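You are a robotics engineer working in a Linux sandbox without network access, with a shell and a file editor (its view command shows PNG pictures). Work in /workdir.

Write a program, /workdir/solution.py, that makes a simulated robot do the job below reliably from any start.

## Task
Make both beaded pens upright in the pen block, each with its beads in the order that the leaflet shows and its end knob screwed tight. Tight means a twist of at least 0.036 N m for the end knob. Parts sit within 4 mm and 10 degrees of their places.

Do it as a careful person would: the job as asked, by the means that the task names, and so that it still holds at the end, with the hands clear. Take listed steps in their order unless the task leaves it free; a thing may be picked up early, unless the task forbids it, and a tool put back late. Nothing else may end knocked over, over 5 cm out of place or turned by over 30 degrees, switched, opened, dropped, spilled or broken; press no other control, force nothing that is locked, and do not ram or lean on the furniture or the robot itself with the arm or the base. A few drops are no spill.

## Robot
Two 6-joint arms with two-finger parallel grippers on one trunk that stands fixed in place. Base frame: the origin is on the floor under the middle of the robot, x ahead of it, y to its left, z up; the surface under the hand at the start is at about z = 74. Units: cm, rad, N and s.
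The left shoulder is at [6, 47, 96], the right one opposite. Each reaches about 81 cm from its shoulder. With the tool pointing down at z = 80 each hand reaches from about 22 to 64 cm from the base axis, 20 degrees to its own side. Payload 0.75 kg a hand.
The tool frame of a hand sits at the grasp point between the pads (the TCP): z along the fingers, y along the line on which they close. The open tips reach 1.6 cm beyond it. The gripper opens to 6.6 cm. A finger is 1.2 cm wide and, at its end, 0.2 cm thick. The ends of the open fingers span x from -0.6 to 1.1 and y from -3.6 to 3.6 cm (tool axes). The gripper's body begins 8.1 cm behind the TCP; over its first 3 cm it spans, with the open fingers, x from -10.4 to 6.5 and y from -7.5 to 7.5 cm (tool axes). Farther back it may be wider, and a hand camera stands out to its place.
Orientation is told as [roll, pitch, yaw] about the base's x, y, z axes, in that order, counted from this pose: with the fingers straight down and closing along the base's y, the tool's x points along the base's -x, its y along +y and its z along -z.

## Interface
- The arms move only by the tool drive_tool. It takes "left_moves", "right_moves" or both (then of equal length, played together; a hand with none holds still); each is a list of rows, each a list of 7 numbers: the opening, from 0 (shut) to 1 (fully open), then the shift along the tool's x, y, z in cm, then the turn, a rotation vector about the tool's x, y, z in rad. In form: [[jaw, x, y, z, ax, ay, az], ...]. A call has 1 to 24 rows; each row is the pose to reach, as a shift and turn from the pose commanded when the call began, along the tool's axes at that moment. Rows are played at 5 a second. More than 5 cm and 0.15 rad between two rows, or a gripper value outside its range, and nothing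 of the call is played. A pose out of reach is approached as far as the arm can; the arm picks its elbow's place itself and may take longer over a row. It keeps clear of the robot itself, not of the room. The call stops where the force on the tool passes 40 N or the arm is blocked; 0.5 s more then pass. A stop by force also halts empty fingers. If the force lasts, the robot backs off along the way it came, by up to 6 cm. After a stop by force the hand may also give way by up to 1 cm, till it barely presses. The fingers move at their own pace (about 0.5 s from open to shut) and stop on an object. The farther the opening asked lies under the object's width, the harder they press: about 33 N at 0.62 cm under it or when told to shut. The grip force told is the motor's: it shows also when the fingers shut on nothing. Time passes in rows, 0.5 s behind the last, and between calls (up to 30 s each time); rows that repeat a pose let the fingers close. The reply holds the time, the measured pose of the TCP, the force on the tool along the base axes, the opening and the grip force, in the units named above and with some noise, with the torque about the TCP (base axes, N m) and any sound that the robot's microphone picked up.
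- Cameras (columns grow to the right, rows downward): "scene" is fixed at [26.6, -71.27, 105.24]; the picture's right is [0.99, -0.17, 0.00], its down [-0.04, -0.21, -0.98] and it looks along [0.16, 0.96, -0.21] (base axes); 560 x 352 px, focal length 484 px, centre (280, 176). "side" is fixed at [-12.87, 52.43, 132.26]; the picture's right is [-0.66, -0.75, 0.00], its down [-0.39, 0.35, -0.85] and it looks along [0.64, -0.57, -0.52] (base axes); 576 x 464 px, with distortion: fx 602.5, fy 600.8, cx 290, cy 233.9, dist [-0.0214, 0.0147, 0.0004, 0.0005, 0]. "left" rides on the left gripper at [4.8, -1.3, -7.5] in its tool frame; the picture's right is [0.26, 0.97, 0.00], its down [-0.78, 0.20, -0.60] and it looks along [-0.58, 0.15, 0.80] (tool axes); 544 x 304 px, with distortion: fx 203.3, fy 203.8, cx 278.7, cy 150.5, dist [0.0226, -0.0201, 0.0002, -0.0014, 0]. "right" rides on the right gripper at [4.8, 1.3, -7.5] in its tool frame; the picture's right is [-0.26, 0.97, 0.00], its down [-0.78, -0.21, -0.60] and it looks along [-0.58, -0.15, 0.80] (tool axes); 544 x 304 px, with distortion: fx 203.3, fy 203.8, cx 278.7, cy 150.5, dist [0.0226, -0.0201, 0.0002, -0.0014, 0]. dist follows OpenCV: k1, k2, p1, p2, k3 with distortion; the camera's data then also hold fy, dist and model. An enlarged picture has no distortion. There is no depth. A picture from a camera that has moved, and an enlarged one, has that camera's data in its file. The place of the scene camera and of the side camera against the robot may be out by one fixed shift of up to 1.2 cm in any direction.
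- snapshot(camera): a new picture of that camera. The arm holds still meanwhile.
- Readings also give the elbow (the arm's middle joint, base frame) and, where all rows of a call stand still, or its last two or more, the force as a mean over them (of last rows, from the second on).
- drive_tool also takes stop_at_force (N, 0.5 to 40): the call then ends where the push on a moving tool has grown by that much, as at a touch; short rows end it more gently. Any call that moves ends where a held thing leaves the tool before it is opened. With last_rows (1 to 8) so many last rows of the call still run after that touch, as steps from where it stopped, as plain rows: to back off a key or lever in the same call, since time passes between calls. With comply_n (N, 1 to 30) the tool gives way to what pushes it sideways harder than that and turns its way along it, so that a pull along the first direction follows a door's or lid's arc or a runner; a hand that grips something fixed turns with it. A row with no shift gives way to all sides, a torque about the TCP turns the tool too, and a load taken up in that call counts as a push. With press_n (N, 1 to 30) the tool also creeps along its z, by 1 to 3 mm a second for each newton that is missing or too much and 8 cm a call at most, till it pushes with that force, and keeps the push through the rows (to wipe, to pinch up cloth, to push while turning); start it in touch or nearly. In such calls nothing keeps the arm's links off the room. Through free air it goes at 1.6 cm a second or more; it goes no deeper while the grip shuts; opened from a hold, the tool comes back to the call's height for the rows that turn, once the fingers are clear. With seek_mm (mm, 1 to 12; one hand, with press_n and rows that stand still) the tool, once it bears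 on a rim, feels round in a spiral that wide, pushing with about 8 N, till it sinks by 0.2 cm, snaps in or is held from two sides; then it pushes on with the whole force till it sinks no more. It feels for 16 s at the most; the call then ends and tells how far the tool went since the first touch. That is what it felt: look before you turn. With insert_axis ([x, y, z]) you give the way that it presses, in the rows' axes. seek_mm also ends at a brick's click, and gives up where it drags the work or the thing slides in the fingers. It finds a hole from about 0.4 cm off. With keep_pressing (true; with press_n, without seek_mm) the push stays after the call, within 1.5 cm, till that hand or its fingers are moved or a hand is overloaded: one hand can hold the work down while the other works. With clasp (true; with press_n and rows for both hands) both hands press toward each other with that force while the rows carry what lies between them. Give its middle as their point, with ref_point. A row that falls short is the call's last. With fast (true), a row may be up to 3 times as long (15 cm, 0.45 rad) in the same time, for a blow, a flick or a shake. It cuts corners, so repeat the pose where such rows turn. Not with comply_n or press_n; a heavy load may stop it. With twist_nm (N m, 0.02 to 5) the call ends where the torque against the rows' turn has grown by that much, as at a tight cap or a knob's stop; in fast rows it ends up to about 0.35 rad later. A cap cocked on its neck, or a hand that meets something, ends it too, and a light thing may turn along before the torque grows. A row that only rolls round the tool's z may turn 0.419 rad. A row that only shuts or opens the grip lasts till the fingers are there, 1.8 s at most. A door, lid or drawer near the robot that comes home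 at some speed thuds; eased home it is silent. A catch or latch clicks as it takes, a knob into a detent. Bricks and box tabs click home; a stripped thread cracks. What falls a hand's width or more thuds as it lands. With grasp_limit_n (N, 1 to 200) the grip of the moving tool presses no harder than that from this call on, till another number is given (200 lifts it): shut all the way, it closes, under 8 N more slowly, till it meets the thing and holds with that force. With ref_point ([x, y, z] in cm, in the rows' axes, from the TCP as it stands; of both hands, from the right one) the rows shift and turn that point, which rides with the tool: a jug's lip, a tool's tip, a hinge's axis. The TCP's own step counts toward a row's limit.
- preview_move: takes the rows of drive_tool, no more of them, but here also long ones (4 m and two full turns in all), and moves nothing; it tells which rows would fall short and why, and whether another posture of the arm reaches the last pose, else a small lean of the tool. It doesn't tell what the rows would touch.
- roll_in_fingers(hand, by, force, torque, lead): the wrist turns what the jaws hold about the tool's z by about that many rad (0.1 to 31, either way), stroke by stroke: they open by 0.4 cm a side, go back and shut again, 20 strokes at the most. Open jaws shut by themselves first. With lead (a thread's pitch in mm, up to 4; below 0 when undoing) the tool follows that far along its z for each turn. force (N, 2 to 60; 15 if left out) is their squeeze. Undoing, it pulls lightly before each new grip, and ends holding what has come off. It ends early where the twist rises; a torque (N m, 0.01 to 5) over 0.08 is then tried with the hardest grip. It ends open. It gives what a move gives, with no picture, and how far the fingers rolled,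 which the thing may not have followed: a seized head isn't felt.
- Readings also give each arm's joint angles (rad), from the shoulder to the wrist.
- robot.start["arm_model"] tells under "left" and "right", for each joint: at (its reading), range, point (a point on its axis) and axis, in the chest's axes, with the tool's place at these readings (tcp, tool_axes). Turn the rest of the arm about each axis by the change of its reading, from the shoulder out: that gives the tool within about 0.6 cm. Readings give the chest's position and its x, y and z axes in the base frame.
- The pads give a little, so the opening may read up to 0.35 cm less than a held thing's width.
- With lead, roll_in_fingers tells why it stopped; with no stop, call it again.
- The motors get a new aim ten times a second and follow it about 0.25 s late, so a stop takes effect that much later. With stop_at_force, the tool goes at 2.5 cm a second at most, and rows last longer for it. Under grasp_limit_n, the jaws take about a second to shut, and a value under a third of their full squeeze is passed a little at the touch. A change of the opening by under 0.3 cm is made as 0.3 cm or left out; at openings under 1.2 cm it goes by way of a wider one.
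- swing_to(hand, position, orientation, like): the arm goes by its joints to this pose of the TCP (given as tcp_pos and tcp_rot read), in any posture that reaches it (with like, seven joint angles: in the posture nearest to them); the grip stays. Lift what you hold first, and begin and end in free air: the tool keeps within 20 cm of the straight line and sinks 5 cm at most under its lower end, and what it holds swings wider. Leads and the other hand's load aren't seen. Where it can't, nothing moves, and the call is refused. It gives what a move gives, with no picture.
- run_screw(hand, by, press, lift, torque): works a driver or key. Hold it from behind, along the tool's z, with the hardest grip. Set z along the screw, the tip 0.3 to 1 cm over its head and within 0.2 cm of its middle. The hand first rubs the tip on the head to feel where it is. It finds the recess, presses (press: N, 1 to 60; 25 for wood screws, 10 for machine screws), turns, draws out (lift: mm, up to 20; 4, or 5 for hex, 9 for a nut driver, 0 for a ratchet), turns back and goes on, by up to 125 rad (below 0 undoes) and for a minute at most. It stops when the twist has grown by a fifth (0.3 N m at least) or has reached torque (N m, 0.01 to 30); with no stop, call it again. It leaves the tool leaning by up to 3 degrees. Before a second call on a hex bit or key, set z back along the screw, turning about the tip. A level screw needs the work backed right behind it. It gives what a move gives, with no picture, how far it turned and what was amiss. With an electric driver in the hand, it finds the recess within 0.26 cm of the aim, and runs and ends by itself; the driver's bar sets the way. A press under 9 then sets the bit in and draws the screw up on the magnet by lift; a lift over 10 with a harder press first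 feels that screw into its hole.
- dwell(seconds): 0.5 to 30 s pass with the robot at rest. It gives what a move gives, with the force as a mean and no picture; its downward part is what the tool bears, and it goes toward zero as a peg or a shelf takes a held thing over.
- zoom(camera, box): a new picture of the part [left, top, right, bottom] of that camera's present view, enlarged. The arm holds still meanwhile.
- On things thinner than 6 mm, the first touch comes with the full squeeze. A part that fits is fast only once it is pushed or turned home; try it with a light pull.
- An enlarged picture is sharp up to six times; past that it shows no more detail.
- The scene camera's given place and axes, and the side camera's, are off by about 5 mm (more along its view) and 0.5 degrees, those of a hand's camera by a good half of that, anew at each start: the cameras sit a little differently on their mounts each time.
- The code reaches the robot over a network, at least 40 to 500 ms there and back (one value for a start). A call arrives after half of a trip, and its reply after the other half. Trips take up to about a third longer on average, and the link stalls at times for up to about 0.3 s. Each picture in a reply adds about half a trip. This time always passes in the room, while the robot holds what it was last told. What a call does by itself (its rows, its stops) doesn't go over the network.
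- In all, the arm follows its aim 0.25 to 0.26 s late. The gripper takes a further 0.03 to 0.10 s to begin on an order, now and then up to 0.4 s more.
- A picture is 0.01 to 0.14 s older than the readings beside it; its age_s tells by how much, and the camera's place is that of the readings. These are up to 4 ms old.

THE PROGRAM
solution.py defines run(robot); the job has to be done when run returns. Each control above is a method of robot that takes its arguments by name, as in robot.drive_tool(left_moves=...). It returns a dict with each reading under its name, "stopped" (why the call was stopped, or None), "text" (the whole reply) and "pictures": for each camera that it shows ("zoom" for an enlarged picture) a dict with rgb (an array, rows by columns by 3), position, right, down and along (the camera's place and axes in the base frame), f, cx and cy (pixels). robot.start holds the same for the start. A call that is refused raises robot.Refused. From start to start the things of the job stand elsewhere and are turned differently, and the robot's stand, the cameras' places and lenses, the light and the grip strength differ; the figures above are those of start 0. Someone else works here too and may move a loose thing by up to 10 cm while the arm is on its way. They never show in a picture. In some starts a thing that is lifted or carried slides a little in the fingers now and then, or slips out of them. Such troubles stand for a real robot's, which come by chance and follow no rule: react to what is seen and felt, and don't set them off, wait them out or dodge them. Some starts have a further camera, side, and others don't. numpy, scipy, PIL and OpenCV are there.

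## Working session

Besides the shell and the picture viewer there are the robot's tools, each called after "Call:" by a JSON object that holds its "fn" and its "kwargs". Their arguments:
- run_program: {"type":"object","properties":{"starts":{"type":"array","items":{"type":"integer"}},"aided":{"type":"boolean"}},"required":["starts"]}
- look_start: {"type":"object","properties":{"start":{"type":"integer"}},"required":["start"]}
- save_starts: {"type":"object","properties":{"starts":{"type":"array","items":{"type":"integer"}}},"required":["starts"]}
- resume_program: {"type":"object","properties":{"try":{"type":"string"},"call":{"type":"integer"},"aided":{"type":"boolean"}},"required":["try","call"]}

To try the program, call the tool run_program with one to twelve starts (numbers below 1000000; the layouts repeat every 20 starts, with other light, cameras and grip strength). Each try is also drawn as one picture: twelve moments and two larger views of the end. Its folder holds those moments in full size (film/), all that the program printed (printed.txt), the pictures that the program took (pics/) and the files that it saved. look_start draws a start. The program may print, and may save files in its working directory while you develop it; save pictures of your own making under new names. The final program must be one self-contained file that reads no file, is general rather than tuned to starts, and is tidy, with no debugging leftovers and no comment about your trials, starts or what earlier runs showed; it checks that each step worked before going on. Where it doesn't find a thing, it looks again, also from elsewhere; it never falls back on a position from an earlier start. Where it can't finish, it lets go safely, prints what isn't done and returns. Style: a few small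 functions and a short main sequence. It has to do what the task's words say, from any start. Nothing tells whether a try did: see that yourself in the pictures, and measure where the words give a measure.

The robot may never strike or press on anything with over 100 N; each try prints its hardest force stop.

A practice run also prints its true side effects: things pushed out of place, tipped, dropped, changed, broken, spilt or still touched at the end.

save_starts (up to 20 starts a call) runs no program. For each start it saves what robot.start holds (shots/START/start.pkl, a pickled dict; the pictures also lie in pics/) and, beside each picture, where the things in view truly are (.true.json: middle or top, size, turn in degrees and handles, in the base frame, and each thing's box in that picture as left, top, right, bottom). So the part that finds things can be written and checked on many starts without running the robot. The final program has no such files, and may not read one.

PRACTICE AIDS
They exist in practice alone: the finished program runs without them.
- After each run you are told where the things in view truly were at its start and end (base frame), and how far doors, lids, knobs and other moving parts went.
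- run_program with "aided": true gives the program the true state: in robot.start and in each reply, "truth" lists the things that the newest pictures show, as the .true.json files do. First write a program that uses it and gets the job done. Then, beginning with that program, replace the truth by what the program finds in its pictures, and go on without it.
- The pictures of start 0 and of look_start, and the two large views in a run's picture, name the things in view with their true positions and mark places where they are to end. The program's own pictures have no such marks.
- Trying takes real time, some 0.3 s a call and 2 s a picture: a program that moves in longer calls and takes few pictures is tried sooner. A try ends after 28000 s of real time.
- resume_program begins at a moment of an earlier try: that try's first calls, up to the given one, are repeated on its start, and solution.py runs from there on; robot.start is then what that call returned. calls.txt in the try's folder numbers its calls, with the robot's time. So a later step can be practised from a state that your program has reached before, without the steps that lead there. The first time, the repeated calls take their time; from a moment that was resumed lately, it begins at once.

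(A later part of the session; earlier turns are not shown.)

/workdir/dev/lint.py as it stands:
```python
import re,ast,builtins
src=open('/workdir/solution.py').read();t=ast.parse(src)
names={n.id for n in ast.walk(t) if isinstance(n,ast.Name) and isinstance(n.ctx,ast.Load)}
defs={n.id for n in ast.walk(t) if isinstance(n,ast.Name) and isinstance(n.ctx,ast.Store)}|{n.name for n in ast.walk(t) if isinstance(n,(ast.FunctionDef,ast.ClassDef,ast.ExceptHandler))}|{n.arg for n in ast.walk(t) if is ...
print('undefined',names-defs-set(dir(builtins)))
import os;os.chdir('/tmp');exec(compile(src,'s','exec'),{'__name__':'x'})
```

```bash
cd /workdir; grep -n "at_height" dev/*.py solution.py; wc -l solution.py; grep -n -A14 "def at_height" dev/core.py
```

```text
dev/core.py:405:    def at_height(self, pixels, z):
dev/core_old.py:268:    def at_height(self, pixels, z):
solution.py:405:    def at_height(self, pixels, z):
2100 solution.py
405:    def at_height(self, pixels, z):
406-        rays = self.rays(pixels)
407-        return self.place + rays * ((z - self.place[2]) / rays[:, 2:])
408-
409-    def layers(self, colour, step):
410-        """Log brightness of red, green and blue, and likeness to a colour, blurred to suit a step."""
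411-        key = colour, round(2 * np.log2(step))
412-        if key not in self.cache:
413-            like = likeness(self.rgb, colour) if colour in COLOURS else np.zeros(self.rgb.shape[:2], np.float32)
414-            stack = np.dstack([np.log(self.rgb.astype(np.float32) + 10), like])
415-            self.cache[key] = cv2.GaussianBlur(stack, (0, 0), .55 * 2 ** (key[1] / 2))
416-        return self.cache[key]
417-
418-
419-# ---------------------------------------------------------------- calibration
```

```bash
cd /workdir; sed -i '405,408d' dev/core.py; sed -n 396,410p dev/core.py; cd dev; cat core.py vis.py map.py plan.py act.py > ../solution.py; cd ..; dev/py dev/lint.py; python3 -c "import ast;ast.parse(open('solution.py').read())"; mkdir -p bak; cp -r dev bak/dev_072; cp solution.py bak/solution_072.py; wc -l solution.py
```

```text
        return bent * np.diag(self.matrix)[:2] + self.matrix[:2, 2]

    def flat(self, pixels):
        return cv2.undistortPoints(np.reshape(pixels, (-1, 1, 2)).astype(float), self.matrix, self.dist)[:, 0]

    def rays(self, pixels):
        flat = self.flat(pixels)
        return unit(np.c_[flat, np.ones(len(flat))] @ self.axes.T)

    def layers(self, colour, step):
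        """Log brightness of red, green and blue, and likeness to a colour, blurred to suit a step."""
        key = colour, round(2 * np.log2(step))
        if key not in self.cache:
            like = likeness(self.rgb, colour) if colour in COLOURS else np.zeros(self.rgb.shape[:2], np.float32)
            stack = np.dstack([np.log(self.rgb.astype(np.float32) + 10), like])
undefined set()
2096 solution.py
```

```bash
cd /workdir; sed -n 1,420p solution.py
```

```text
"""Builds two beaded pens upright in the pen block.

The hands' cameras survey the table, which also calibrates the arms. Both pens are stood in the block and the beads
are threaded in the leaflet's order. Then one hand holds each pen while the other screws its knob tight.
The main sequence is build(), near the end. Lengths are in cm, angles in rad, forces in N.
"""
import contextlib
import functools
import itertools

import cv2
import numpy as np
from numpy.linalg import norm
from scipy.spatial.transform import Rotation

UP = np.array([0.0, 0.0, 1.0])


class Trouble(Exception):
    """A step did not work."""


class Stopped(Trouble):
    """The robot ended a move early."""


class Slipped(Stopped):
    """What a hand held has left it."""


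def first(choice, what):
    if not len(choice):
        raise Trouble(f'there is no {what}')
    return choice[0]


# ---------------------------------------------------------------- geometry

def unit(v):
    return v / norm(v, axis=-1, keepdims=True)


def turn(vector):
    return Rotation.from_rotvec(vector).as_matrix()


def turn_of(matrix):
    return Rotation.from_matrix(matrix).as_rotvec()


def about(axis, angle):
    """The turn about x, y or z (0, 1, 2) by one angle or by many."""
    i, j = (axis + 1) % 3, (axis + 2) % 3
    c, s, m = np.cos(angle), np.sin(angle), np.zeros(np.shape(angle) + (3, 3))
    m[..., axis, axis], m[..., i, i], m[..., j, j], m[..., j, i], m[..., i, j] = 1, c, c, s, -s
    return m


def righting(direction):
    """The least turn that makes a direction point up."""
    axis = np.cross(direction, UP) + [1e-9, 0, 0]
    return turn(unit(axis) * np.arccos(np.clip(direction[..., 2:], -1, 1)))


def bearing(v):
    return np.arctan2(v[..., 1], v[..., 0])


def wrap(a):
    return (a + np.pi) % (2 * np.pi) - np.pi


def lattice(*axes):
    """All combinations of some values, one to a row."""
    return np.stack(np.meshgrid(*axes, indexing='ij'), -1).reshape(-1, len(axes))


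def attitude(heading, lean):
    """Tool axes with the fingers leaning from straight down toward a heading."""
    return about(2, heading) @ about(1, np.pi - lean)


def crossing(origins, rays):
    """The point nearest to some rays."""
    across = np.eye(3) - rays[:, :, None] * rays[:, None, :]
    return np.linalg.solve(across.sum(0) + 1e-9 * np.eye(3), np.einsum('nij,nj->i', across, origins))


# ---------------------------------------------------------------- one arm

class Arm:
    """An arm that is steered by the true pose of its tool.

    Its errors are 6 joint offsets, the base's tilt (2) and shift (3), the camera's turn (3) and
    shift (3) on its mount, and the sag of three joints under gravity.
    """
    ERROR_SIZE = np.array([.015, .01, .01, .05, .05, .05] + [.005] * 2 + [.3] * 3
                          + [.004] * 3 + [.3] * 3 + [.002] * 3)
    PLAY = np.array([.0025, .014, .005, .003, .003, .002])     # half of each joint's dead band, rad

    def __init__(self, robot, name, pair):
        self.robot, self.name, self.pair, self.side = robot, name, pair, 1 if name == 'left' else -1
        model = robot.start['arm_model'][name]
        self.signs = np.array([-self.side, 1, 1, -self.side, 1, -self.side])
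        points, chest = np.array(model['point']), np.array(robot.start['chest position'])
        self.shoulder = points[1] + chest
        self.links = norm(np.diff([points[1], points[3], points[5], model['tcp']], axis=0), axis=1)
        upper = points[3] - points[1]
        self.crank = np.arctan2(norm(upper[:2]), upper[2]) - model['at'][1]
        self.limits = np.delete(model['range'], 2, 0)
        self.errors = np.zeros(len(self.ERROR_SIZE))
        self.q = np.delete(model['at'], 2) * self.signs
        self.aim = self.q.copy()
        self.sag = np.zeros(6)
        self.opening = 6.6
        self.reply = robot.start
        self.held, self.hold = None, None       # the thing in the hand; its centre and axes in the tool's frame
        place, axes = self.read_pose(self.q)
        self.picture = robot.start['pictures'][name]
        self.mount = np.array([4.82, -1.275 * self.side, -7.46]), axes.T @ camera_axes(self.picture)
        self.camera_shift = self.picture['position'] - place - axes @ self.mount[0]

    def elbow(self, q):
        return self.shoulder + self.links[0] * (about(2, q[..., 0]) @ about(1, q[..., 1] + self.crank))[..., 2]

    def read_pose(self, q):
        """The tool's place and axes as the robot reads them at joint angles q."""
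        fore = about(2, q[..., 0]) @ about(1, q[..., 1] + q[..., 2])
        axes = fore @ about(2, q[..., 3]) @ about(1, q[..., 4]) @ about(2, q[..., 5])
        return self.elbow(q) + self.links[1] * fore[..., 2] + self.links[2] * axes[..., 2], axes

    def read_joints(self, place, axes):
        """The inverse of read_pose, with a straight elbow where the arm is too short."""
        upper, fore, hand = self.links
        wrist = place - hand * axes[..., 2] - self.shoulder
        far = np.clip(norm(wrist, axis=-1), 15, upper + fore - 1e-6)
        bend = np.arccos((far ** 2 - upper ** 2 - fore ** 2) / (2 * upper * fore))
        pitch = np.arccos(unit(wrist)[..., 2]) - np.arcsin(fore * np.sin(bend) / far)
        rest = about(1, -pitch - bend) @ about(2, -bearing(wrist)) @ axes
        return np.stack([bearing(wrist), pitch - self.crank, bend + self.crank, bearing(rest[..., 2]),
                         np.arccos(np.clip(rest[..., 2, 2], -1, 1)), np.arctan2(rest[..., 2, 1], -rest[..., 2, 0])], -1)

    def offsets(self, q, errors):
        """How far the joints truly are from their readings."""
        fore, roll, bend = q[..., 1] + q[..., 2], q[..., 3], q[..., 4]
        tool = np.sin(fore) * np.cos(bend) + np.cos(fore) * np.sin(bend) * np.cos(roll)
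        wrist = np.cos(fore) * np.sin(bend) + np.sin(fore) * np.cos(bend) * np.cos(roll)
        shoulder = np.sin(q[..., 1] + self.crank) + .6 * np.sin(fore) + .15 * tool
        loads = np.stack([shoulder, np.sin(fore) + .25 * tool, wrist], -1)
        return errors[:6] + (loads * errors[17:]) @ np.eye(6)[[1, 2, 4]]

    def pose(self, q=None, errors=None):
        """The tool's true place and axes."""
        q, errors = self.q if q is None else q, self.errors if errors is None else errors
        place, axes = self.read_pose(q + self.offsets(q, errors))
        tilt = about(0, errors[6]) @ about(1, errors[7])
        return self.shoulder + errors[8:11] + (place - self.shoulder) @ tilt.T, tilt @ axes

    def camera_pose(self, q, errors=None):
        errors = self.errors if errors is None else errors
        place, axes = self.pose(q, errors)
        return place + axes @ (self.mount[0] + errors[14:17]), axes @ turn(errors[11:14]) @ self.mount[1]

    def joints_for(self, place, axes):
        """The joint readings at which the tool truly has a pose, or many; NaN where there are none."""
        tilt = about(0, self.errors[6]) @ about(1, self.errors[7])
        true = self.read_joints(self.shoulder + (place - self.shoulder - self.errors[8:11]) @ tilt, tilt.T @ axes)
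        q = wrap(true - self.offsets(true, self.errors))
        bends = np.minimum(q, true)
        good = (self.leeway(q) > .03) & (bends[..., 2] > self.crank + .15) & (bends[..., 4] > .12)
        return np.where(good[..., None], q, np.nan)

    def reach(self, place, axes):
        q = self.joints_for(place, axes)
        if np.isnan(q).any():
            raise Trouble(f'the {self.name} arm cannot reach {place.round(1)}')
        return q

    def leeway(self, q):
        return np.minimum(q - self.limits[:, 0], self.limits[:, 1] - q).min(-1)

    def strain(self, q):
        """How awkward postures are: near a joint's end, or with the elbow or the wrist nearly straight."""
        return .02 / self.leeway(q) ** 2 + .1 / (q[..., 2] - self.crank) ** 2 + .1 / q[..., 4] ** 2

    def note(self, reply):
        """Takes the joint angles from a reply, refined by the finer reading of the tool's place."""
        self.reply = reply
        q = np.delete(reply[self.name + '_joint angles'], 2) * self.signs
        place = self.read_pose(q)[0]
        slope = (self.read_pose(q + 1e-4 * np.eye(6))[0] - place).T / 1e-4
        miss = reply[self.name + '_tcp_pos'] - place
        self.q = q + slope.T @ np.linalg.solve(slope @ slope.T + 100 * np.eye(3), miss)

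    @property
    def width(self):
        return self.reply[self.name + '_width']

    @property
    def span(self):
        """The widest that the fingers are on their way to the opening asked."""
        return max(self.opening, self.width)

    @property
    def shut(self):
        return self.width < .6

    def play(self, aims, **options):
        """Sends joint aims as rows, in as many calls as it takes."""
        aims = list(aims)
        while aims:
            place, axes = self.read_pose(self.aim)
            rows = []
            while aims and len(rows) < 24 and not (rows and norm(rows[-1][4:]) > 2.7):
                aim = aims.pop(0)
                goal, goal_axes = self.read_pose(aim)
                row = self.opening / 6.6, *axes.T @ (goal - place), *turn_of(axes.T @ goal_axes)
                rows.append([round(float(v), 5) for v in row])
            try:
                reply = self.robot.drive_tool(**{self.name + '_moves': rows}, **options)
            except self.robot.Refused as refusal:
                raise Trouble(f'the {self.name} arm refused a move: {refusal}') from refusal
            for arm in self.pair:
                arm.note(reply)
            why = reply['stopped']
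            self.aim = self.q.copy() if why else aim
            if why:
                slipped = 'left the tool' in why and f'{self.name} hand' in why
                raise (Slipped if slipped else Stopped)(f'the {self.name} arm {why}')

    def steps(self, start, end, pace):
        """Joint aims from start to end, at most pace cm apart at the tool."""
        places, axes = self.read_pose(np.linspace(start, end, 9))
        shift = norm(np.diff(places, axis=0), axis=1).max()
        angle = norm(turn_of(axes[:-1].transpose(0, 2, 1) @ axes[1:]), axis=1).max()
        count = max(8 * shift / pace, 8 * angle / .13, np.abs(end - start).max() / .2, 1)
        return list(np.linspace(start, end, int(np.ceil(count)) + 1)[1:])

    def follow(self, path, rest=1, pace=4.0, touching=False, **options):
        """Moves through a list of joint readings, leading the joints by their friction and their sag."""
        aims, before = [self.aim], self.q
        for last, q in zip([self.q, *path], path):
            aims += self.steps(aims[-1], q - self.sag + self.PLAY * np.clip((q - last) / .0018, -1, 1) ** 3, pace)
        self.play(aims[1:] + aims[-1:] * rest, **options)
        if not touching:
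            self.learn_sag(before if len(path) < 2 else path[-2], .5)

    def learn_sag(self, before, gain):
        """Corrects the joints' sag by where a move from some readings has brought them to rest."""
        lag, moved = self.q - self.aim, self.q - before
        stuck = np.clip(self.sag, lag - self.PLAY, lag + self.PLAY)
        slid = self.sag + gain * (lag + np.sign(moved) * self.PLAY - self.sag)
        self.sag = np.where(np.abs(moved) > .0015, slid, stuck)

    def line(self, start, end, spacing=1.0):
        """The joint readings along a straight line between two poses."""
        swing = turn_of(start[1].T @ end[1])
        count = int(max(norm(end[0] - start[0]) / spacing, norm(swing) / .08)) + 1
        t = np.arange(1, count + 1)[:, None] / count
        return self.joints_for(start[0] + t * (end[0] - start[0]), start[1] @ turn(t * swing))

    def glide(self, place, axes=None, pace=1.0, short=False, **options):
        """Moves the tool along a straight line, by pace cm a row; with short, only as far as the arm gets."""
        start = self.pose()
        path = self.line(start, (place, start[1] if axes is None else axes), pace)
        reached = np.logical_and.accumulate(np.abs(np.diff([self.q, *path], axis=0)).max(1) < .7)
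        if not short and not reached.all():
            raise Trouble(f'the {self.name} arm cannot reach {place.round(1)}')
        if reached.any():
            self.follow(path[reached], **options)

    def miss(self, point, goal):
        """The way from a point of the tool to a goal."""
        place, axes = self.pose()
        return goal - place - axes @ point

    def nudge(self, point, goal):
        """Brings a point of the tool to a near goal, allowing for the joints' dead bands.

        The commanded pose is shifted and not turned, which the joints follow most smoothly.
        """
        (place, axes), before = self.read_pose(self.aim), self.q
        across = np.linspace(-.6, .6, 25)
        ways = lattice(across, across, [-1.2, -.8, -.4, -.2, 0, .2, .4, .8, 1.2])
        aims = self.read_joints(place + self.miss(point, goal) + ways, axes)
        doubt = np.random.default_rng(0).standard_normal((3, 1, 6)) * .2 * self.PLAY
        middle = aims + self.sag + np.vstack([doubt, -doubt])
        places, tools = self.pose(np.clip(self.q, middle - self.PLAY, middle + self.PLAY))
        cost = (((places + tools @ point - goal) * [1, 1, .3]) ** 2).sum(2).mean(0) + .003 * (ways ** 2).sum(1)
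        self.play([aims[cost.argmin()]] * 2)
        self.learn_sag(before, .7)

    def bearing_down(self):
        """The force with which the tool rests on something, from the shoulder's torque less its friction."""
        place, axes = self.pose()
        lever = (place - self.links[2] * axes[:, 2] - self.shoulder) / 100
        torque = np.cross(lever, self.reply[self.name + '_ft_force']) + self.reply[self.name + '_moment']
        return (-torque @ about(2, self.q[0])[:, 1] - 1.8) / norm((place - self.shoulder)[:2] / 100)

    def sink(self, point, goal, below=0.0, force=3.5, slack=.08):
        """Lowers a point of the tool in short steps to a goal and on below it; tells whether it met no force.

        Just over the goal it lingers while it is off to the side by more than the slack.
        """
        sag, patience = self.sag, 5
        for _ in range(30):
            miss, load = self.miss(point, goal), self.bearing_down()
            if miss[2] > below - .12:
                return True
            if load > force:
                break
            stiction = .1 * np.clip(-2 - load, 0, 3)
            step = min(np.clip(.5 * abs(miss[2]), .22, .55), below - miss[2]) + stiction
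            if -.5 < miss[2] < -.08 and norm(miss[:2]) > slack and patience:
                step, patience = .03, patience - 1
            self.nudge(point, goal - (miss[2] + step) * UP)
        self.sag = sag
        return False

    def grip(self, opening, force=200):
        self.opening = opening
        self.play([self.aim], grasp_limit_n=force)

    def roll(self, angle, pace=.4, **options):
        """Turns the last joint alone to some reading; tells whether a rising twist ended that early."""
        angles = np.linspace(self.aim[5], angle, int(abs(angle - self.aim[5]) / pace) + 2)
        try:
            self.play([np.append(self.aim[:5], a) for a in angles[1:]], **options)
        except Stopped:
            if 'torque grew' not in self.reply['stopped']:
                raise
            return True
        return False

    def take(self, thing, centre, axes):
        """Notes that the hand holds a thing, and where that is."""
        place, tool = self.pose()
        self.held, self.hold = thing, (tool.T @ (centre - place), tool.T @ axes)

    def carried(self, q=None):
        """The centre and the axes of the thing in the hand."""
        place, axes = self.pose(q)
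        return place + axes @ self.hold[0], axes @ self.hold[1]

    def release(self, opening):
        self.held.is_at(*self.carried())
        self.held = None
        self.grip(opening)

    def look(self, point=None, radius=None):
        """A picture from the hand's camera: all of it, or enlarged on a ball around a point."""
        if point is None:
            picture = self.robot.snapshot(camera=self.name)['pictures'][self.name]
        else:
            whole = View(self, self.picture, self.q)
            height, width = whole.rgb.shape[:2]
            ball = whole.project(point + radius * np.vstack([whole.axes.T[:2], -whole.axes.T[:2]]))
            half = max(np.ptp(ball[:, 1]), np.ptp(ball[:, 0]) * height / width, height / 6) / 2
            half = np.array([width / height, 1]) * min(half, height / 2.2)
            middle = np.clip(ball.mean(0), half, [width, height] - half)
            box = [int(round(v)) for v in (*middle - half, *middle + half)]
            picture = self.robot.zoom(camera=self.name, box=box)['pictures']['zoom']
        axes = camera_axes(picture) @ self.mount[1].T
        q = self.read_joints(picture['position'] - self.camera_shift - axes @ self.mount[0], axes)
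        return View(self, picture, q if np.abs(q - self.q).max() < .05 else self.q)


# ---------------------------------------------------------------- pictures

def camera_axes(picture):
    u, _, v = np.linalg.svd(np.array([picture['right'], picture['down'], picture['along']]).T)
    return u @ v


class View:
    """A picture from a hand's camera, with the camera's true place and axes."""

    def __init__(self, arm, picture, q):
        self.arm, self.q, self.rgb, self.width = arm, q, picture['rgb'], arm.width
        self.f = picture['f']
        self.matrix = np.diag([self.f, picture.get('fy', self.f), 1.0])
        self.matrix[:2, 2] = picture['cx'] - .5, picture['cy'] - .5
        self.dist = np.array(picture.get('dist', np.zeros(5)), float)
        self.cache = {}
        self.update()

    def update(self):
        self.place, self.axes = self.arm.camera_pose(self.q)

    def project(self, points):
        local = (np.reshape(points, (-1, 3)) - self.place) @ self.axes
        flat = local[:, :2] / np.maximum(local[:, 2:], 1e-3)
        r2 = np.minimum((flat ** 2).sum(1, keepdims=True), 3.0)
        k1, k2, p1, p2 = self.dist[:4]
        bent = flat * (1 + k1 * r2 + k2 * r2 ** 2 + 2 * np.clip(flat, -2, 2) @ [[p2], [p1]]) + r2 * [p2, p1]
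        return bent * np.diag(self.matrix)[:2] + self.matrix[:2, 2]

    def flat(self, pixels):
        return cv2.undistortPoints(np.reshape(pixels, (-1, 1, 2)).astype(float), self.matrix, self.dist)[:, 0]

    def rays(self, pixels):
        flat = self.flat(pixels)
        return unit(np.c_[flat, np.ones(len(flat))] @ self.axes.T)

    def layers(self, colour, step):
        """Log brightness of red, green and blue, and likeness to a colour, blurred to suit a step."""
        key = colour, round(2 * np.log2(step))
        if key not in self.cache:
            like = likeness(self.rgb, colour) if colour in COLOURS else np.zeros(self.rgb.shape[:2], np.float32)
            stack = np.dstack([np.log(self.rgb.astype(np.float32) + 10), like])
            self.cache[key] = cv2.GaussianBlur(stack, (0, 0), .55 * 2 ** (key[1] / 2))
        return self.cache[key]


# ---------------------------------------------------------------- calibration

def landmarks(view):
    """SIFT points of a picture, away from the black fingers."""
    bright = cv2.morphologyEx((view.rgb.max(2) > 75).astype(np.uint8), cv2.MORPH_CLOSE, np.ones((9, 9)))
    sift = cv2.SIFT_create(1200, contrastThreshold=.02, enable_precise_upscale=True)
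```

Call:
{"fn": "run_program", "kwargs": {"starts": [64,65,66,67,68,69,70,71,72,73]}}

```text
start 64: the program ran to its end; ended at 1887 s after 1132 calls; force stops 0; side effects: none; picture: runs/072_start64/film.png
truly, at the start (base frame, cm): pen block middle [51.4, 3.3, 75.9], turned 171.0 degrees; round bead middle [47.5, -20.2, 74.8], turned 2.0 degrees; spacer bead middle [41.1, -11.2, 75.8], turned -90.0 degrees; large bead middle [31.2, -7.8, 75.0], turned -10.0 degrees; faceted bead middle [56.0, -3.9, 74.7], turned 13.0 degrees; round bead middle [62.5, -21.3, 74.7], turned -115.0 degrees; pen blank middle [51.3, 26.8, 76.2], turned -120.0 degrees; faceted bead middle [36.8, -6.0, 74.7], turned -92.0 degrees; round bead middle [38.4, -1.2, 74.7], turned 46.0 degrees; large bead middle [60.8, -12.7, 75.0], turned 65.0 degrees; spacer bead middle [51.1, -11.1, 75.8], turned -90.0 degrees; round bead middle [34.2, -15.8, 75.6], turned 126.0 degrees; pen blank middle [48.5, 21.9, 76.2], turned -120.0 degrees; end knob middle [36.7, 7.4, 74.7], turned 84.0 degrees; end knob middle [33.8, -2.1, 74.7], turned 147.0 degrees; spacer ring middle [32.4, 36.5, 75.0], turned -90.0 degrees
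truly, at the end (base frame, cm): pen block middle [51.4, 3.3, 75.9], turned 171.0 degrees; round bead middle [47.3, 3.9, 83.9], turned -58.0 degrees; spacer bead middle [55.3, 2.7, 88.5], turned -53.0 degrees; large bead middle [47.3, 3.9, 86.5], turned -38.0 degrees; faceted bead middle [47.3, 3.9, 88.2], turned 6.0 degrees; round bead middle [47.3, 3.9, 89.6], turned -58.0 degrees; pen blank middle [47.3, 3.9, 82.7], turned 58.0 degrees; faceted bead middle [55.3, 2.7, 83.9], turned -50.0 degrees; round bead middle [55.3, 2.7, 85.4], turned -27.0 degrees; large bead middle [55.3, 2.7, 87.0], turned -108.0 degrees; spacer bead middle [47.3, 3.9, 85.1], turned -144.0 degrees; round bead middle [55.3, 2.7, 89.6], turned 172.0 degrees; pen blank middle [55.3, 2.7, 82.7], turned 6.0 degrees; end knob middle [55.3, 2.7, 91.0], turned -55.0 degrees; end knob middle [47.3, 3.9, 91.0], turned 38.0 degrees; spacer ring middle [32.4, 36.5, 75.0], turned -90.0 degrees
the hole for the teal pen is not where it was
The pink pen is made.
The teal pen is made.

start 65: the program ran to its end; ended at 1629 s after 905 calls; force stops 0; side effects: none; picture: runs/072_start65/film.png
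truly, at the start (base frame, cm): pen block middle [42.8, -10.9, 75.9], turned -89.0 degrees; round bead middle [48.9, -17.7, 74.7], turned 68.0 degrees; spacer bead middle [40.9, -22.4, 75.8], turned -90.0 degrees; large bead middle [30.6, -10.3, 75.0], turned -145.0 degrees; faceted bead middle [36.2, -4.4, 74.7], turned -131.0 degrees; round bead middle [32.3, -27.3, 74.7], turned 169.0 degrees; pen blank middle [43.4, 9.9, 76.2], turned -99.0 degrees; faceted bead middle [50.7, -26.2, 75.6], turned -122.0 degrees; round bead middle [35.3, -14.6, 74.7], turned -149.0 degrees; large bead middle [51.6, -9.4, 75.0], turned -140.0 degrees; spacer bead middle [50.9, -22.4, 75.8], turned -90.0 degrees; round bead middle [61.0, -25.7, 74.7], turned -78.0 degrees; pen blank middle [42.5, 4.4, 76.2], turned -99.0 degrees; end knob middle [29.4, -6.4, 74.7], turned 83.0 degrees; end knob middle [36.6, -8.4, 74.7], turned -83.0 degrees; pen rest middle [46.0, 6.7, 75.0], turned -99.0 degrees
truly, at the end (base frame, cm): pen block middle [42.9, -10.9, 75.9], turned -89.0 degrees; round bead middle [42.7, -7.0, 83.9], turned -45.0 degrees; spacer bead middle [42.6, -7.0, 85.1], turned 134.0 degrees; large bead middle [42.6, -7.0, 86.5], turned 118.0 degrees; faceted bead middle [42.6, -7.0, 88.2], turned -170.0 degrees; round bead middle [42.6, -7.0, 89.6], turned 0.0 degrees; pen blank middle [42.7, -7.0, 82.7], turned 39.0 degrees; faceted bead middle [42.9, -14.9, 83.9], turned -94.0 degrees; round bead middle [42.8, -14.8, 85.4], turned 26.0 degrees; large bead middle [42.8, -14.8, 87.0], turned 88.0 degrees; spacer bead middle [42.8, -14.8, 88.5], turned -77.0 degrees; round bead middle [42.8, -14.8, 89.6], turned -115.0 degrees; pen blank middle [42.8, -14.9, 82.7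], turned 70.0 degrees; end knob middle [42.8, -14.9, 91.0], turned -48.0 degrees; end knob middle [42.6, -7.0, 91.0], turned -87.0 degrees; spacer ring middle [32.4, 26.5, 75.0], turned -90.0 degrees
the teal pen does not go into its hole
the right hand has met something on its way down
The pink pen is made.
The teal pen is made.

start 66: the program ran to its end; ended at 2123 s after 1181 calls; force stops 0; side effects: none; picture: runs/072_start66/film.png
truly, at the start (base frame, cm): pen block middle [58.5, -5.0, 75.9], turned -85.0 degrees; round bead middle [40.4, -12.4, 74.7], turned -130.0 degrees; spacer bead middle [38.8, -22.1, 75.8], turned -89.0 degrees; large bead middle [45.5, -14.9, 75.0], turned 1.0 degrees; faceted bead middle [47.7, -4.7, 74.7], turned 26.0 degrees; round bead middle [52.1, -30.7, 74.8], turned 174.0 degrees; pen blank middle [53.9, 15.4, 76.2], turned -95.0 degrees; faceted bead middle [37.4, -32.3, 74.7], turned -162.0 degrees; round bead middle [49.0, -12.0, 74.7], turned -18.0 degrees; large bead middle [39.5, -4.6, 75.0], turned -32.0 degrees; spacer bead middle [48.8, -22.0, 75.8], turned -89.0 degrees; round bead middle [53.6, -26.9, 76.1], turned -94.0 degrees; pen blank middle [53.4, 9.8, 76.2], turned -95.0 degrees; end knob middle [36.1, 4.9, 74.7], turned 135.0 degrees; end knob middle [43.8, -1.4, 74.7], turned -147.0 degrees; spacer ring middle [32.4, 26.5, 75.0], turned -90.0 degrees
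truly, at the end (base frame, cm): pen block middle [58.4, -5.1, 75.9], turned -84.0 degrees; round bead middle [58.0, -1.1, 83.9], turned -96.0 degrees; spacer bead middle [58.0, -1.1, 85.1], turned 173.0 degrees; large bead middle [58.0, -1.1, 86.5], turned -77.0 degrees; faceted bead middle [58.0, -1.1, 88.2], turned 66.0 degrees; round bead middle [58.0, -1.1, 89.6], turned -79.0 degrees; pen blank middle [58.0, -1.1, 82.7], turned 5.0 degrees; faceted bead middle [58.8, -9.1, 83.9], turned -50.0 degrees; round bead middle [58.8, -9.1, 85.4], turned 41.0 degrees; large bead middle [58.8, -9.1, 87.0], turned -106.0 degrees; spacer bead middle [58.7, -9.1, 88.5], turned 174.0 degrees; round bead middle [58.7, -9.1, 89.6], turned 26.0 degrees; pen blank middle [58.8, -9.1, 82.7], turned 125.0 degrees; end knob middle [58.0, -1.1, 91.0], turned -16.0 degrees; end knob middle [58.8, -9.2, 91.0], turned -94.0 degrees; spacer ring middle [32.4, 26.5, 75.0], turned -90.0 degrees
the gold bead is not on its pen
the pink bead has left the fingers
the fingers did not close on the knob
The pink pen is made.
The teal pen is made.

start 67: the program ran to its end; ended at 1767 s after 1019 calls; force stops 0; side effects: none; picture: runs/072_start67/film.png
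truly, at the start (base frame, cm): pen block middle [52.8, 2.7, 75.9], turned 87.0 degrees; round bead middle [40.4, -21.9, 74.7], turned 124.0 degrees; spacer bead middle [41.6, -10.3, 75.8], turned -90.0 degrees; large bead middle [37.3, -1.0, 75.0], turned 116.0 degrees; faceted bead middle [60.3, -7.7, 74.7], turned -64.0 degrees; round bead middle [52.0, -15.9, 76.0], turned -50.0 degrees; pen blank middle [50.6, 26.1, 76.2], turned -86.0 degrees; faceted bead middle [47.3, -9.2, 75.8], turned 19.0 degrees; round bead middle [45.1, 11.6, 74.7], turned -155.0 degrees; large bead middle [60.3, -21.2, 75.0], turned -39.0 degrees; spacer bead middle [51.6, -10.3, 75.8], turned -90.0 degrees; round bead middle [61.8, 3.6, 74.7], turned -167.0 degrees; pen blank middle [51.1, 20.5, 76.2], turned -86.0 degrees; end knob middle [29.1, 10.7, 74.7], turned -19.0 degrees; end knob middle [41.5, 8.9, 74.7], turned 138.0 degrees; bead board middle [46.6, -12.9, 74.9], turned -90.0 degrees
truly, at the end (base frame, cm): pen block middle [52.8, 2.8, 75.9], turned 87.0 degrees; round bead middle [52.9, 6.8, 83.9], turned 37.0 degrees; spacer bead middle [52.4, -1.2, 88.5], turned -21.0 degrees; large bead middle [53.0, 6.8, 86.5], turned 88.0 degrees; faceted bead middle [53.0, 6.8, 88.2], turned 111.0 degrees; round bead middle [53.0, 6.8, 89.6], turned -80.0 degrees; pen blank middle [53.0, 6.8, 82.7], turned 9.0 degrees; faceted bead middle [52.4, -1.2, 83.9], turned -35.0 degrees; round bead middle [52.4, -1.2, 85.4], turned 134.0 degrees; large bead middle [52.4, -1.2, 87.0], turned -57.0 degrees; spacer bead middle [53.0, 6.8, 85.1], turned -39.0 degrees; round bead middle [52.4, -1.2, 89.6], turned 29.0 degrees; pen blank middle [52.5, -1.2, 82.7], turned 38.0 degrees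; end knob middle [53.0, 6.8, 91.0], turned -120.0 degrees; end knob middle [52.4, -1.2, 91.0], turned 0.0 degrees; spacer ring middle [32.4, 36.5, 75.0], turned -90.0 degrees
the right arm stopped in row 1 (right hand): the held thing left the tool; the commanded pose is now the measured one
The pink pen is made.
The teal pen is made.

start 68: the program ran to its end; ended at 1806 s after 870 calls; force stops 0; side effects: none; picture: runs/072_start68/film.png
truly, at the start (base frame, cm): pen block middle [40.0, -12.6, 75.9], turned -9.0 degrees; round bead middle [35.6, -38.4, 74.7], turned 88.0 degrees; spacer bead middle [37.0, -27.8, 75.8], turned -91.0 degrees; large bead middle [55.3, -13.7, 75.0], turned 133.0 degrees; faceted bead middle [50.6, -20.0, 74.7], turned -126.0 degrees; round bead middle [30.2, -23.5, 74.7], turned -177.0 degrees; pen blank middle [47.7, 6.9, 76.2], turned -72.0 degrees; faceted bead middle [54.3, -20.0, 74.7], turned -16.0 degrees; round bead middle [43.9, -22.2, 74.7], turned 31.0 degrees; large bead middle [30.8, -20.1, 75.0], turned 172.0 degrees; spacer bead middle [47.0, -28.0, 75.8], turned -91.0 degrees; round bead middle [29.6, -33.1, 75.6], turned 67.0 degrees; pen blank middle [49.5, 1.6, 76.2], turned -72.0 degrees; end knob middle [49.5, 15.5, 74.7], turned -136.0 degrees; end knob middle [46.2, -20.6, 74.7], turned 76.0 degrees; spindle knob middle [35.9, 21.5, 75.1], turned -90.0 degrees
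truly, at the end (base frame, cm): 
the pink pen does not go into its hole
The pink pen is made.
The teal pen is made.

start 69: the program ran to its end; ended at 1583 s after 956 calls; force stops 0; side effects: none; picture: runs/072_start69/film.png
truly, at the start (base frame, cm): pen block middle [52.4, -4.2, 75.9], turned -14.0 degrees; round bead middle [63.4, -11.9, 74.7], turned 43.0 degrees; spacer bead middle [45.9, -17.4, 75.8], turned -90.0 degrees; large bead middle [37.5, -9.9, 75.0], turned 66.0 degrees; faceted bead middle [44.8, -26.7, 74.7], turned 144.0 degrees; round bead middle [55.1, -27.0, 74.7], turned 115.0 degrees; pen blank middle [55.2, 18.0, 76.2], turned -72.0 degrees; faceted bead middle [37.0, -14.8, 74.7], turned 111.0 degrees; round bead middle [35.0, -24.2, 74.7], turned -113.0 degrees; large bead middle [65.0, -19.9, 75.0], turned 150.0 degrees; spacer bead middle [55.9, -17.4, 75.8], turned -90.0 degrees; round bead middle [41.9, -21.6, 75.6], turned -156.0 degrees; pen blank middle [56.9, 12.7, 76.2], turned -72.0 degrees; end knob middle [42.2, 3.1, 74.7], turned 71.0 degrees; end knob middle [38.2, -5.1, 74.7], turned 33.0 degrees; spacer ring middle [37.4, 31.5, 75.0], turned -90.0 degrees
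truly, at the end (base frame, cm): pen block middle [52.1, -4.1, 75.9], turned -14.0 degrees; round bead middle [48.3, -3.1, 83.9], turned -27.0 degrees; spacer bead middle [55.9, -4.9, 88.5], turned -167.0 degrees; large bead middle [48.3, -3.0, 86.5], turned -68.0 degrees; faceted bead middle [48.3, -3.0, 88.2], turned -158.0 degrees; round bead middle [48.3, -3.0, 89.6], turned 156.0 degrees; pen blank middle [48.3, -3.1, 82.7], turned -55.0 degrees; faceted bead middle [56.0, -5.0, 83.9], turned -146.0 degrees; round bead middle [56.0, -5.0, 85.4], turned 9.0 degrees; large bead middle [55.9, -4.9, 87.0], turned -151.0 degrees; spacer bead middle [48.3, -3.0, 85.1], turned -163.0 degrees; round bead middle [55.9, -4.9, 89.6], turned 102.0 degrees; pen blank middle [55.9, -5.0, 82.7], turned 11.0 degrees; end knob middle [55.9, -4.9, 91.0], turned 60.0 degrees; end knob middle [48.3, -3.0, 91.0], turned 135.0 degrees; spacer ring middle [37.4, 31.5, 75.0], turned -90.0 degrees
the fingers did not close on the blue bead
The pink pen is made.
The teal pen is made.

start 70: the program ran to its end; ended at 1608 s after 901 calls; force stops 0; side effects: none; picture: runs/072_start70/film.png
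truly, at the start (base frame, cm): pen block middle [55.2, 5.1, 75.9], turned 90.0 degrees; round bead middle [33.9, 1.6, 74.7], turned -176.0 degrees; spacer bead middle [40.9, -12.4, 75.8], turned -90.0 degrees; large bead middle [28.2, -13.4, 75.0], turned 104.0 degrees; faceted bead middle [47.1, -7.6, 74.7], turned 163.0 degrees; round bead middle [31.8, -20.2, 74.7], turned -21.0 degrees; pen blank middle [43.8, 25.3, 76.2], turned -89.0 degrees; faceted bead middle [60.8, -8.5, 74.7], turned 11.0 degrees; round bead middle [33.2, -6.4, 74.7], turned 35.0 degrees; large bead middle [56.8, -18.7, 75.9], turned -75.0 degrees; spacer bead middle [50.9, -12.4, 75.8], turned -90.0 degrees; round bead middle [37.8, -22.4, 74.7], turned -95.0 degrees; pen blank middle [44.0, 19.7, 76.2], turned -89.0 degrees; end knob middle [43.0, 7.1, 74.7], turned -157.0 degrees; end knob middle [48.4, -0.3, 74.7], turned 37.0 degrees; pen rest middle [47.0, 22.5, 75.0], turned -89.0 degrees
truly, at the end (base frame, cm): pen block middle [55.0, 5.2, 75.9], turned 89.0 degrees; round bead middle [55.0, 9.1, 83.9], turned -178.0 degrees; spacer bead middle [54.7, 1.2, 88.5], turned -31.0 degrees; large bead middle [55.0, 9.1, 86.5], turned -140.0 degrees; faceted bead middle [55.0, 9.1, 88.2], turned -164.0 degrees; round bead middle [55.0, 9.1, 89.6], turned 82.0 degrees; pen blank middle [55.0, 9.2, 82.7], turned 120.0 degrees; faceted bead middle [54.8, 1.2, 83.9], turned 11.0 degrees; round bead middle [54.7, 1.2, 85.4], turned 27.0 degrees; large bead middle [54.7, 1.2, 87.0], turned -108.0 degrees; spacer bead middle [55.0, 9.1, 85.1], turned -83.0 degrees; round bead middle [54.6, 1.2, 89.6], turned 163.0 degrees; pen blank middle [54.8, 1.2, 82.7], turned 55.0 degrees; end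 knob middle [55.0, 9.1, 91.0], turned 16.0 degrees; end knob middle [54.6, 1.2, 91.0], turned 35.0 degrees; spacer ring middle [32.4, 36.5, 75.0], turned -90.0 degrees
The pink pen is made.
The teal pen is made.

start 71: the program ran to its end; ended at 1967 s after 1022 calls; force stops 0; side effects: none; picture: runs/072_start71/film.png
truly, at the start (base frame, cm): pen block middle [51.2, 2.3, 75.9], turned -161.0 degrees; round bead middle [29.6, -4.9, 74.7], turned 44.0 degrees; spacer bead middle [40.9, -12.4, 75.8], turned -90.0 degrees; large bead middle [61.4, -13.7, 75.0], turned -115.0 degrees; faceted bead middle [42.3, -18.4, 75.6], turned -84.0 degrees; round bead middle [40.4, -6.6, 74.7], turned -107.0 degrees; pen blank middle [41.9, 26.1, 76.2], turned -115.0 degrees; faceted bead middle [56.1, -25.3, 74.8], turned -16.0 degrees; round bead middle [50.3, -5.6, 74.7], turned 113.0 degrees; large bead middle [31.6, -14.2, 75.0], turned -87.0 degrees; spacer bead middle [50.9, -12.4, 75.8], turned -90.0 degrees; round bead middle [43.9, 11.4, 74.7], turned -103.0 degrees; pen blank middle [39.6, 21.0, 76.2], turned -115.0 degrees; end knob middle [57.6, 21.1, 74.7], turned -82.0 degrees; end knob middle [40.0, 1.6, 74.7], turned 132.0 degrees; pen rest middle [43.6, 22.3, 75.0], turned -115.0 degrees
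truly, at the end (base frame, cm): pen block middle [51.1, 2.4, 75.9], turned -159.0 degrees; round bead middle [54.8, 3.8, 83.9], turned 103.0 degrees; spacer bead middle [47.3, 1.0, 88.5], turned 1.0 degrees; large bead middle [54.8, 3.8, 86.5], turned -134.0 degrees; faceted bead middle [54.8, 3.8, 88.2], turned -176.0 degrees; round bead middle [54.8, 3.8, 89.6], turned -101.0 degrees; pen blank middle [54.8, 3.8, 82.7], turned 5.0 degrees; faceted bead middle [47.3, 1.0, 83.9], turned 145.0 degrees; round bead middle [47.3, 1.0, 85.4], turned 94.0 degrees; large bead middle [47.3, 1.0, 87.0], turned 166.0 degrees; spacer bead middle [54.8, 3.8, 85.1], turned -119.0 degrees; round bead middle [47.2, 1.0, 89.6], turned -43.0 degrees; pen blank middle [47.3, 1.0, 82.7], turned 54.0 degrees; end knob middle [47.3, 1.0, 91.0], turned -178.0 degrees; end knob middle [54.8, 3.9, 91.0], turned -147.0 degrees; spacer ring middle [32.4, 36.5, 75.0], turned -90.0 degrees
The pink pen is made.
The teal pen is made.

start 72: the program ran to its end; ended at 1356 s after 842 calls; force stops 0; side effects: none; picture: runs/072_start72/film.png
truly, at the start (base frame, cm): pen block middle [47.8, -3.3, 75.9], turned 83.0 degrees; round bead middle [37.3, -6.7, 74.8], turned 4.0 degrees; spacer bead middle [40.9, -17.4, 75.8], turned -90.0 degrees; large bead middle [60.0, -14.6, 75.0], turned -64.0 degrees; faceted bead middle [39.7, -26.3, 74.7], turned 38.0 degrees; round bead middle [57.7, -9.0, 74.7], turned -28.0 degrees; pen blank middle [45.4, 17.3, 76.2], turned -92.0 degrees; faceted bead middle [57.8, -3.2, 74.7], turned 166.0 degrees; round bead middle [33.3, -0.7, 74.7], turned -46.0 degrees; large bead middle [49.9, -13.6, 75.0], turned -80.0 degrees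; spacer bead middle [50.9, -17.4, 75.8], turned -90.0 degrees; round bead middle [55.9, -27.3, 74.7], turned 17.0 degrees; pen blank middle [45.3, 11.7, 76.2], turned -92.0 degrees; end knob middle [28.7, 18.5, 74.7], turned 62.0 degrees; end knob middle [39.7, -11.4, 74.7], turned 87.0 degrees; pen rest middle [48.5, 14.4, 75.0], turned -92.0 degrees
truly, at the end (base frame, cm): pen block middle [47.8, -3.3, 75.9], turned 83.0 degrees; round bead middle [48.3, 0.7, 83.9], turned -41.0 degrees; spacer bead middle [47.3, -7.1, 88.5], turned 137.0 degrees; large bead middle [48.3, 0.7, 86.5], turned -32.0 degrees; faceted bead middle [48.3, 0.7, 88.2], turned -169.0 degrees; round bead middle [48.3, 0.7, 89.6], turned -27.0 degrees; pen blank middle [48.3, 0.7, 82.7], turned 57.0 degrees; faceted bead middle [47.3, -7.2, 83.9], turned 55.0 degrees; round bead middle [47.3, -7.1, 85.4], turned -16.0 degrees; large bead middle [47.3, -7.1, 87.0], turned -91.0 degrees; spacer bead middle [48.3, 0.7, 85.1], turned -152.0 degrees; round bead middle [47.3, -7.1, 89.6], turned 92.0 degrees; pen blank middle [47.3, -7.2, 82.7], turned 25.0 degrees; end knob middle [47.2, -7.1, 91.0], turned 62.0 degrees; end knob middle [48.3, 0.7, 91.0], turned 94.0 degrees; spacer ring middle [32.4, 31.5, 75.0], turned -90.0 degrees
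The pink pen is made.
The teal pen is made.

start 73: the program ran to its end; ended at 1798 s after 1028 calls; force stops 0; side effects: none; picture: runs/072_start73/film.png
truly, at the start (base frame, cm): pen block middle [43.6, 4.4, 75.9], turned 170.0 degrees; round bead middle [30.4, -16.3, 74.7], turned -46.0 degrees; spacer bead middle [40.9, -12.4, 75.8], turned -90.0 degrees; large bead middle [43.7, -7.0, 75.0], turned 117.0 degrees; faceted bead middle [32.2, -12.6, 74.7], turned 144.0 degrees; round bead middle [59.2, -18.9, 74.8], turned 57.0 degrees; pen blank middle [46.0, 21.7, 76.2], turned -57.0 degrees; faceted bead middle [58.1, -7.3, 74.7], turned 4.0 degrees; round bead middle [50.2, -4.9, 74.7], turned 2.0 degrees; large bead middle [43.8, -18.7, 75.9], turned -54.0 degrees; spacer bead middle [50.9, -12.4, 75.8], turned -90.0 degrees; round bead middle [52.8, -21.8, 74.7], turned 106.0 degrees; pen blank middle [49.0, 16.9, 76.2], turned -57.0 degrees; end knob middle [30.7, 9.4, 74.7], turned 94.0 degrees; end knob middle [32.4, -1.0, 74.7], turned 47.0 degrees; pen rest middle [50.1, 21.0, 75.0], turned -57.0 degrees
truly, at the end (base frame, cm): pen block middle [43.6, 4.5, 75.9], turned 166.0 degrees; round bead middle [39.8, 5.6, 83.9], turned 69.0 degrees; spacer bead middle [47.5, 3.5, 88.5], turned -19.0 degrees; large bead middle [39.8, 5.6, 86.5], turned 79.0 degrees; faceted bead middle [39.8, 5.6, 88.2], turned 20.0 degrees; round bead middle [39.8, 5.6, 89.6], turned 137.0 degrees; pen blank middle [39.8, 5.6, 82.7], turned -29.0 degrees; faceted bead middle [47.5, 3.6, 83.9], turned 39.0 degrees; round bead middle [47.5, 3.5, 85.4], turned -30.0 degrees; large bead middle [47.5, 3.5, 87.0], turned 41.0 degrees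; spacer bead middle [39.8, 5.6, 85.1], turned -21.0 degrees; round bead middle [47.5, 3.5, 89.6], turned -152.0 degrees; pen blank middle [47.5, 3.6, 82.7], turned -8.0 degrees; end knob middle [47.5, 3.6, 91.0], turned -151.0 degrees; end knob middle [39.7, 5.6, 91.0], turned -94.0 degrees; spacer ring middle [32.4, 36.5, 75.0], turned -90.0 degrees
the red bead does not go onto the rod
The pink pen is made.
The teal pen is made.
```

View /workdir/runs/072_start68/film.png

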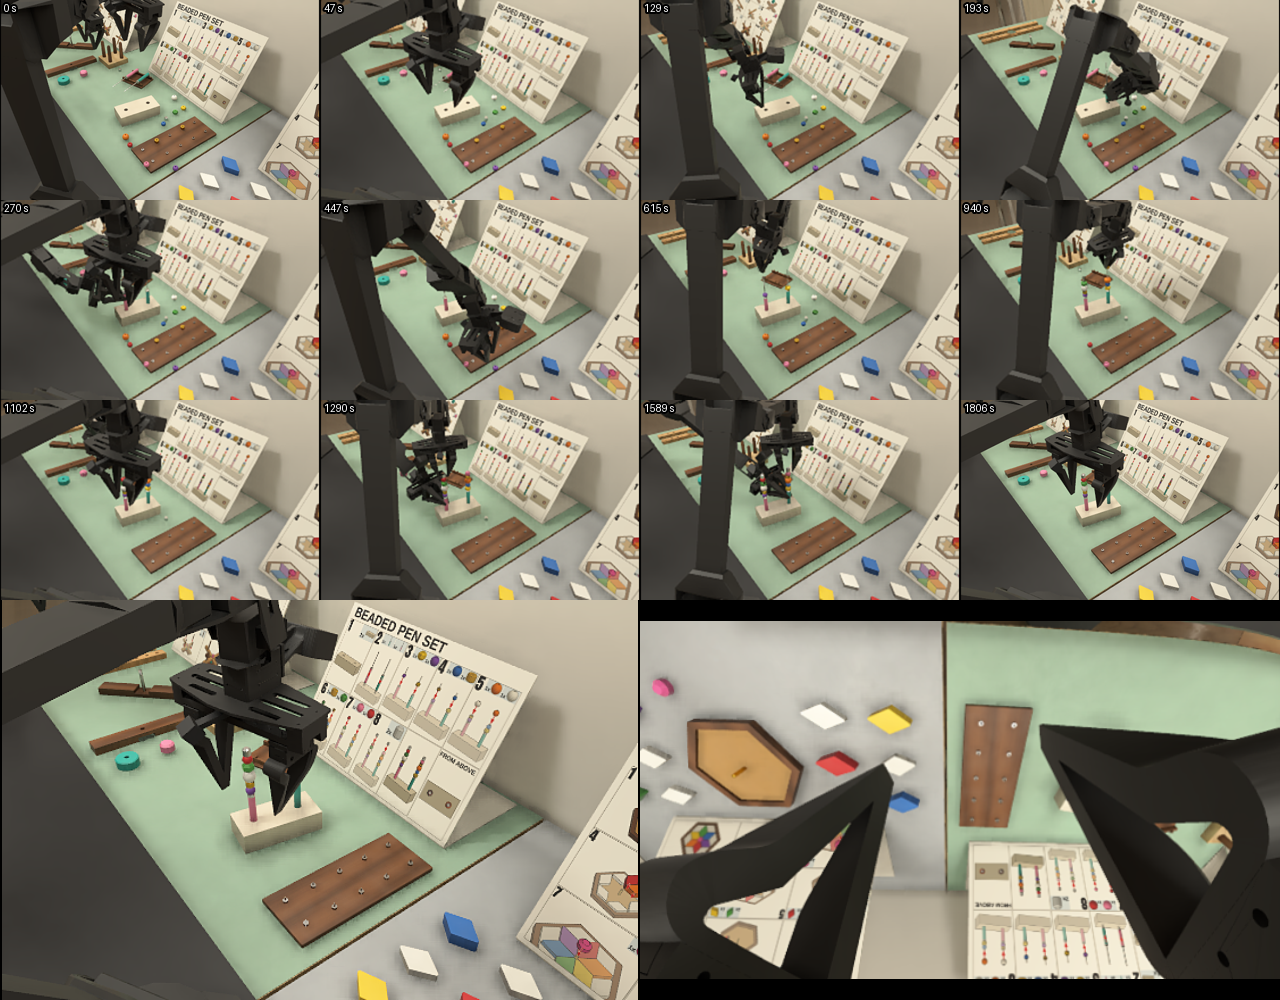

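```bash
cd /workdir; ls runs/072_start68 runs/072_start68/film; ls runs/072_start68/pics | tail -8; tail -12 runs/072_start68/calls.txt | cut -c1-220; cat runs/072_start68/printed.txt | cut -c1-300
```

```text
runs/072_start68:
calls.txt
film
film.png
pics
printed.txt
solution.py

runs/072_start68/film:
00_0s.png
01_47s.png
02_129s.png
03_193s.png
04_270s.png
05_447s.png
06_615s.png
07_940s.png
08_1102s.png
09_1290s.png
10_1589s.png
11_1806s.png
923_zoom.json
923_zoom.png
925_zoom.json
925_zoom.png
927_zoom.json
927_zoom.png
929_zoom.json
929_zoom.png
859 1779.1 s drive_tool
860 1779.5 s zoom
861 1784.9 s drive_tool
862 1788.2 s drive_tool
863 1788.7 s zoom
864 1792.2 s drive_tool
865 1792.7 s zoom
866 1796.2 s drive_tool
867 1796.7 s zoom
868 1800.5 s drive_tool
869 1800.9 s zoom
870 1805.3 s drive_tool
the pink pen does not go into its hole
The pink pen is made.
The teal pen is made.
```

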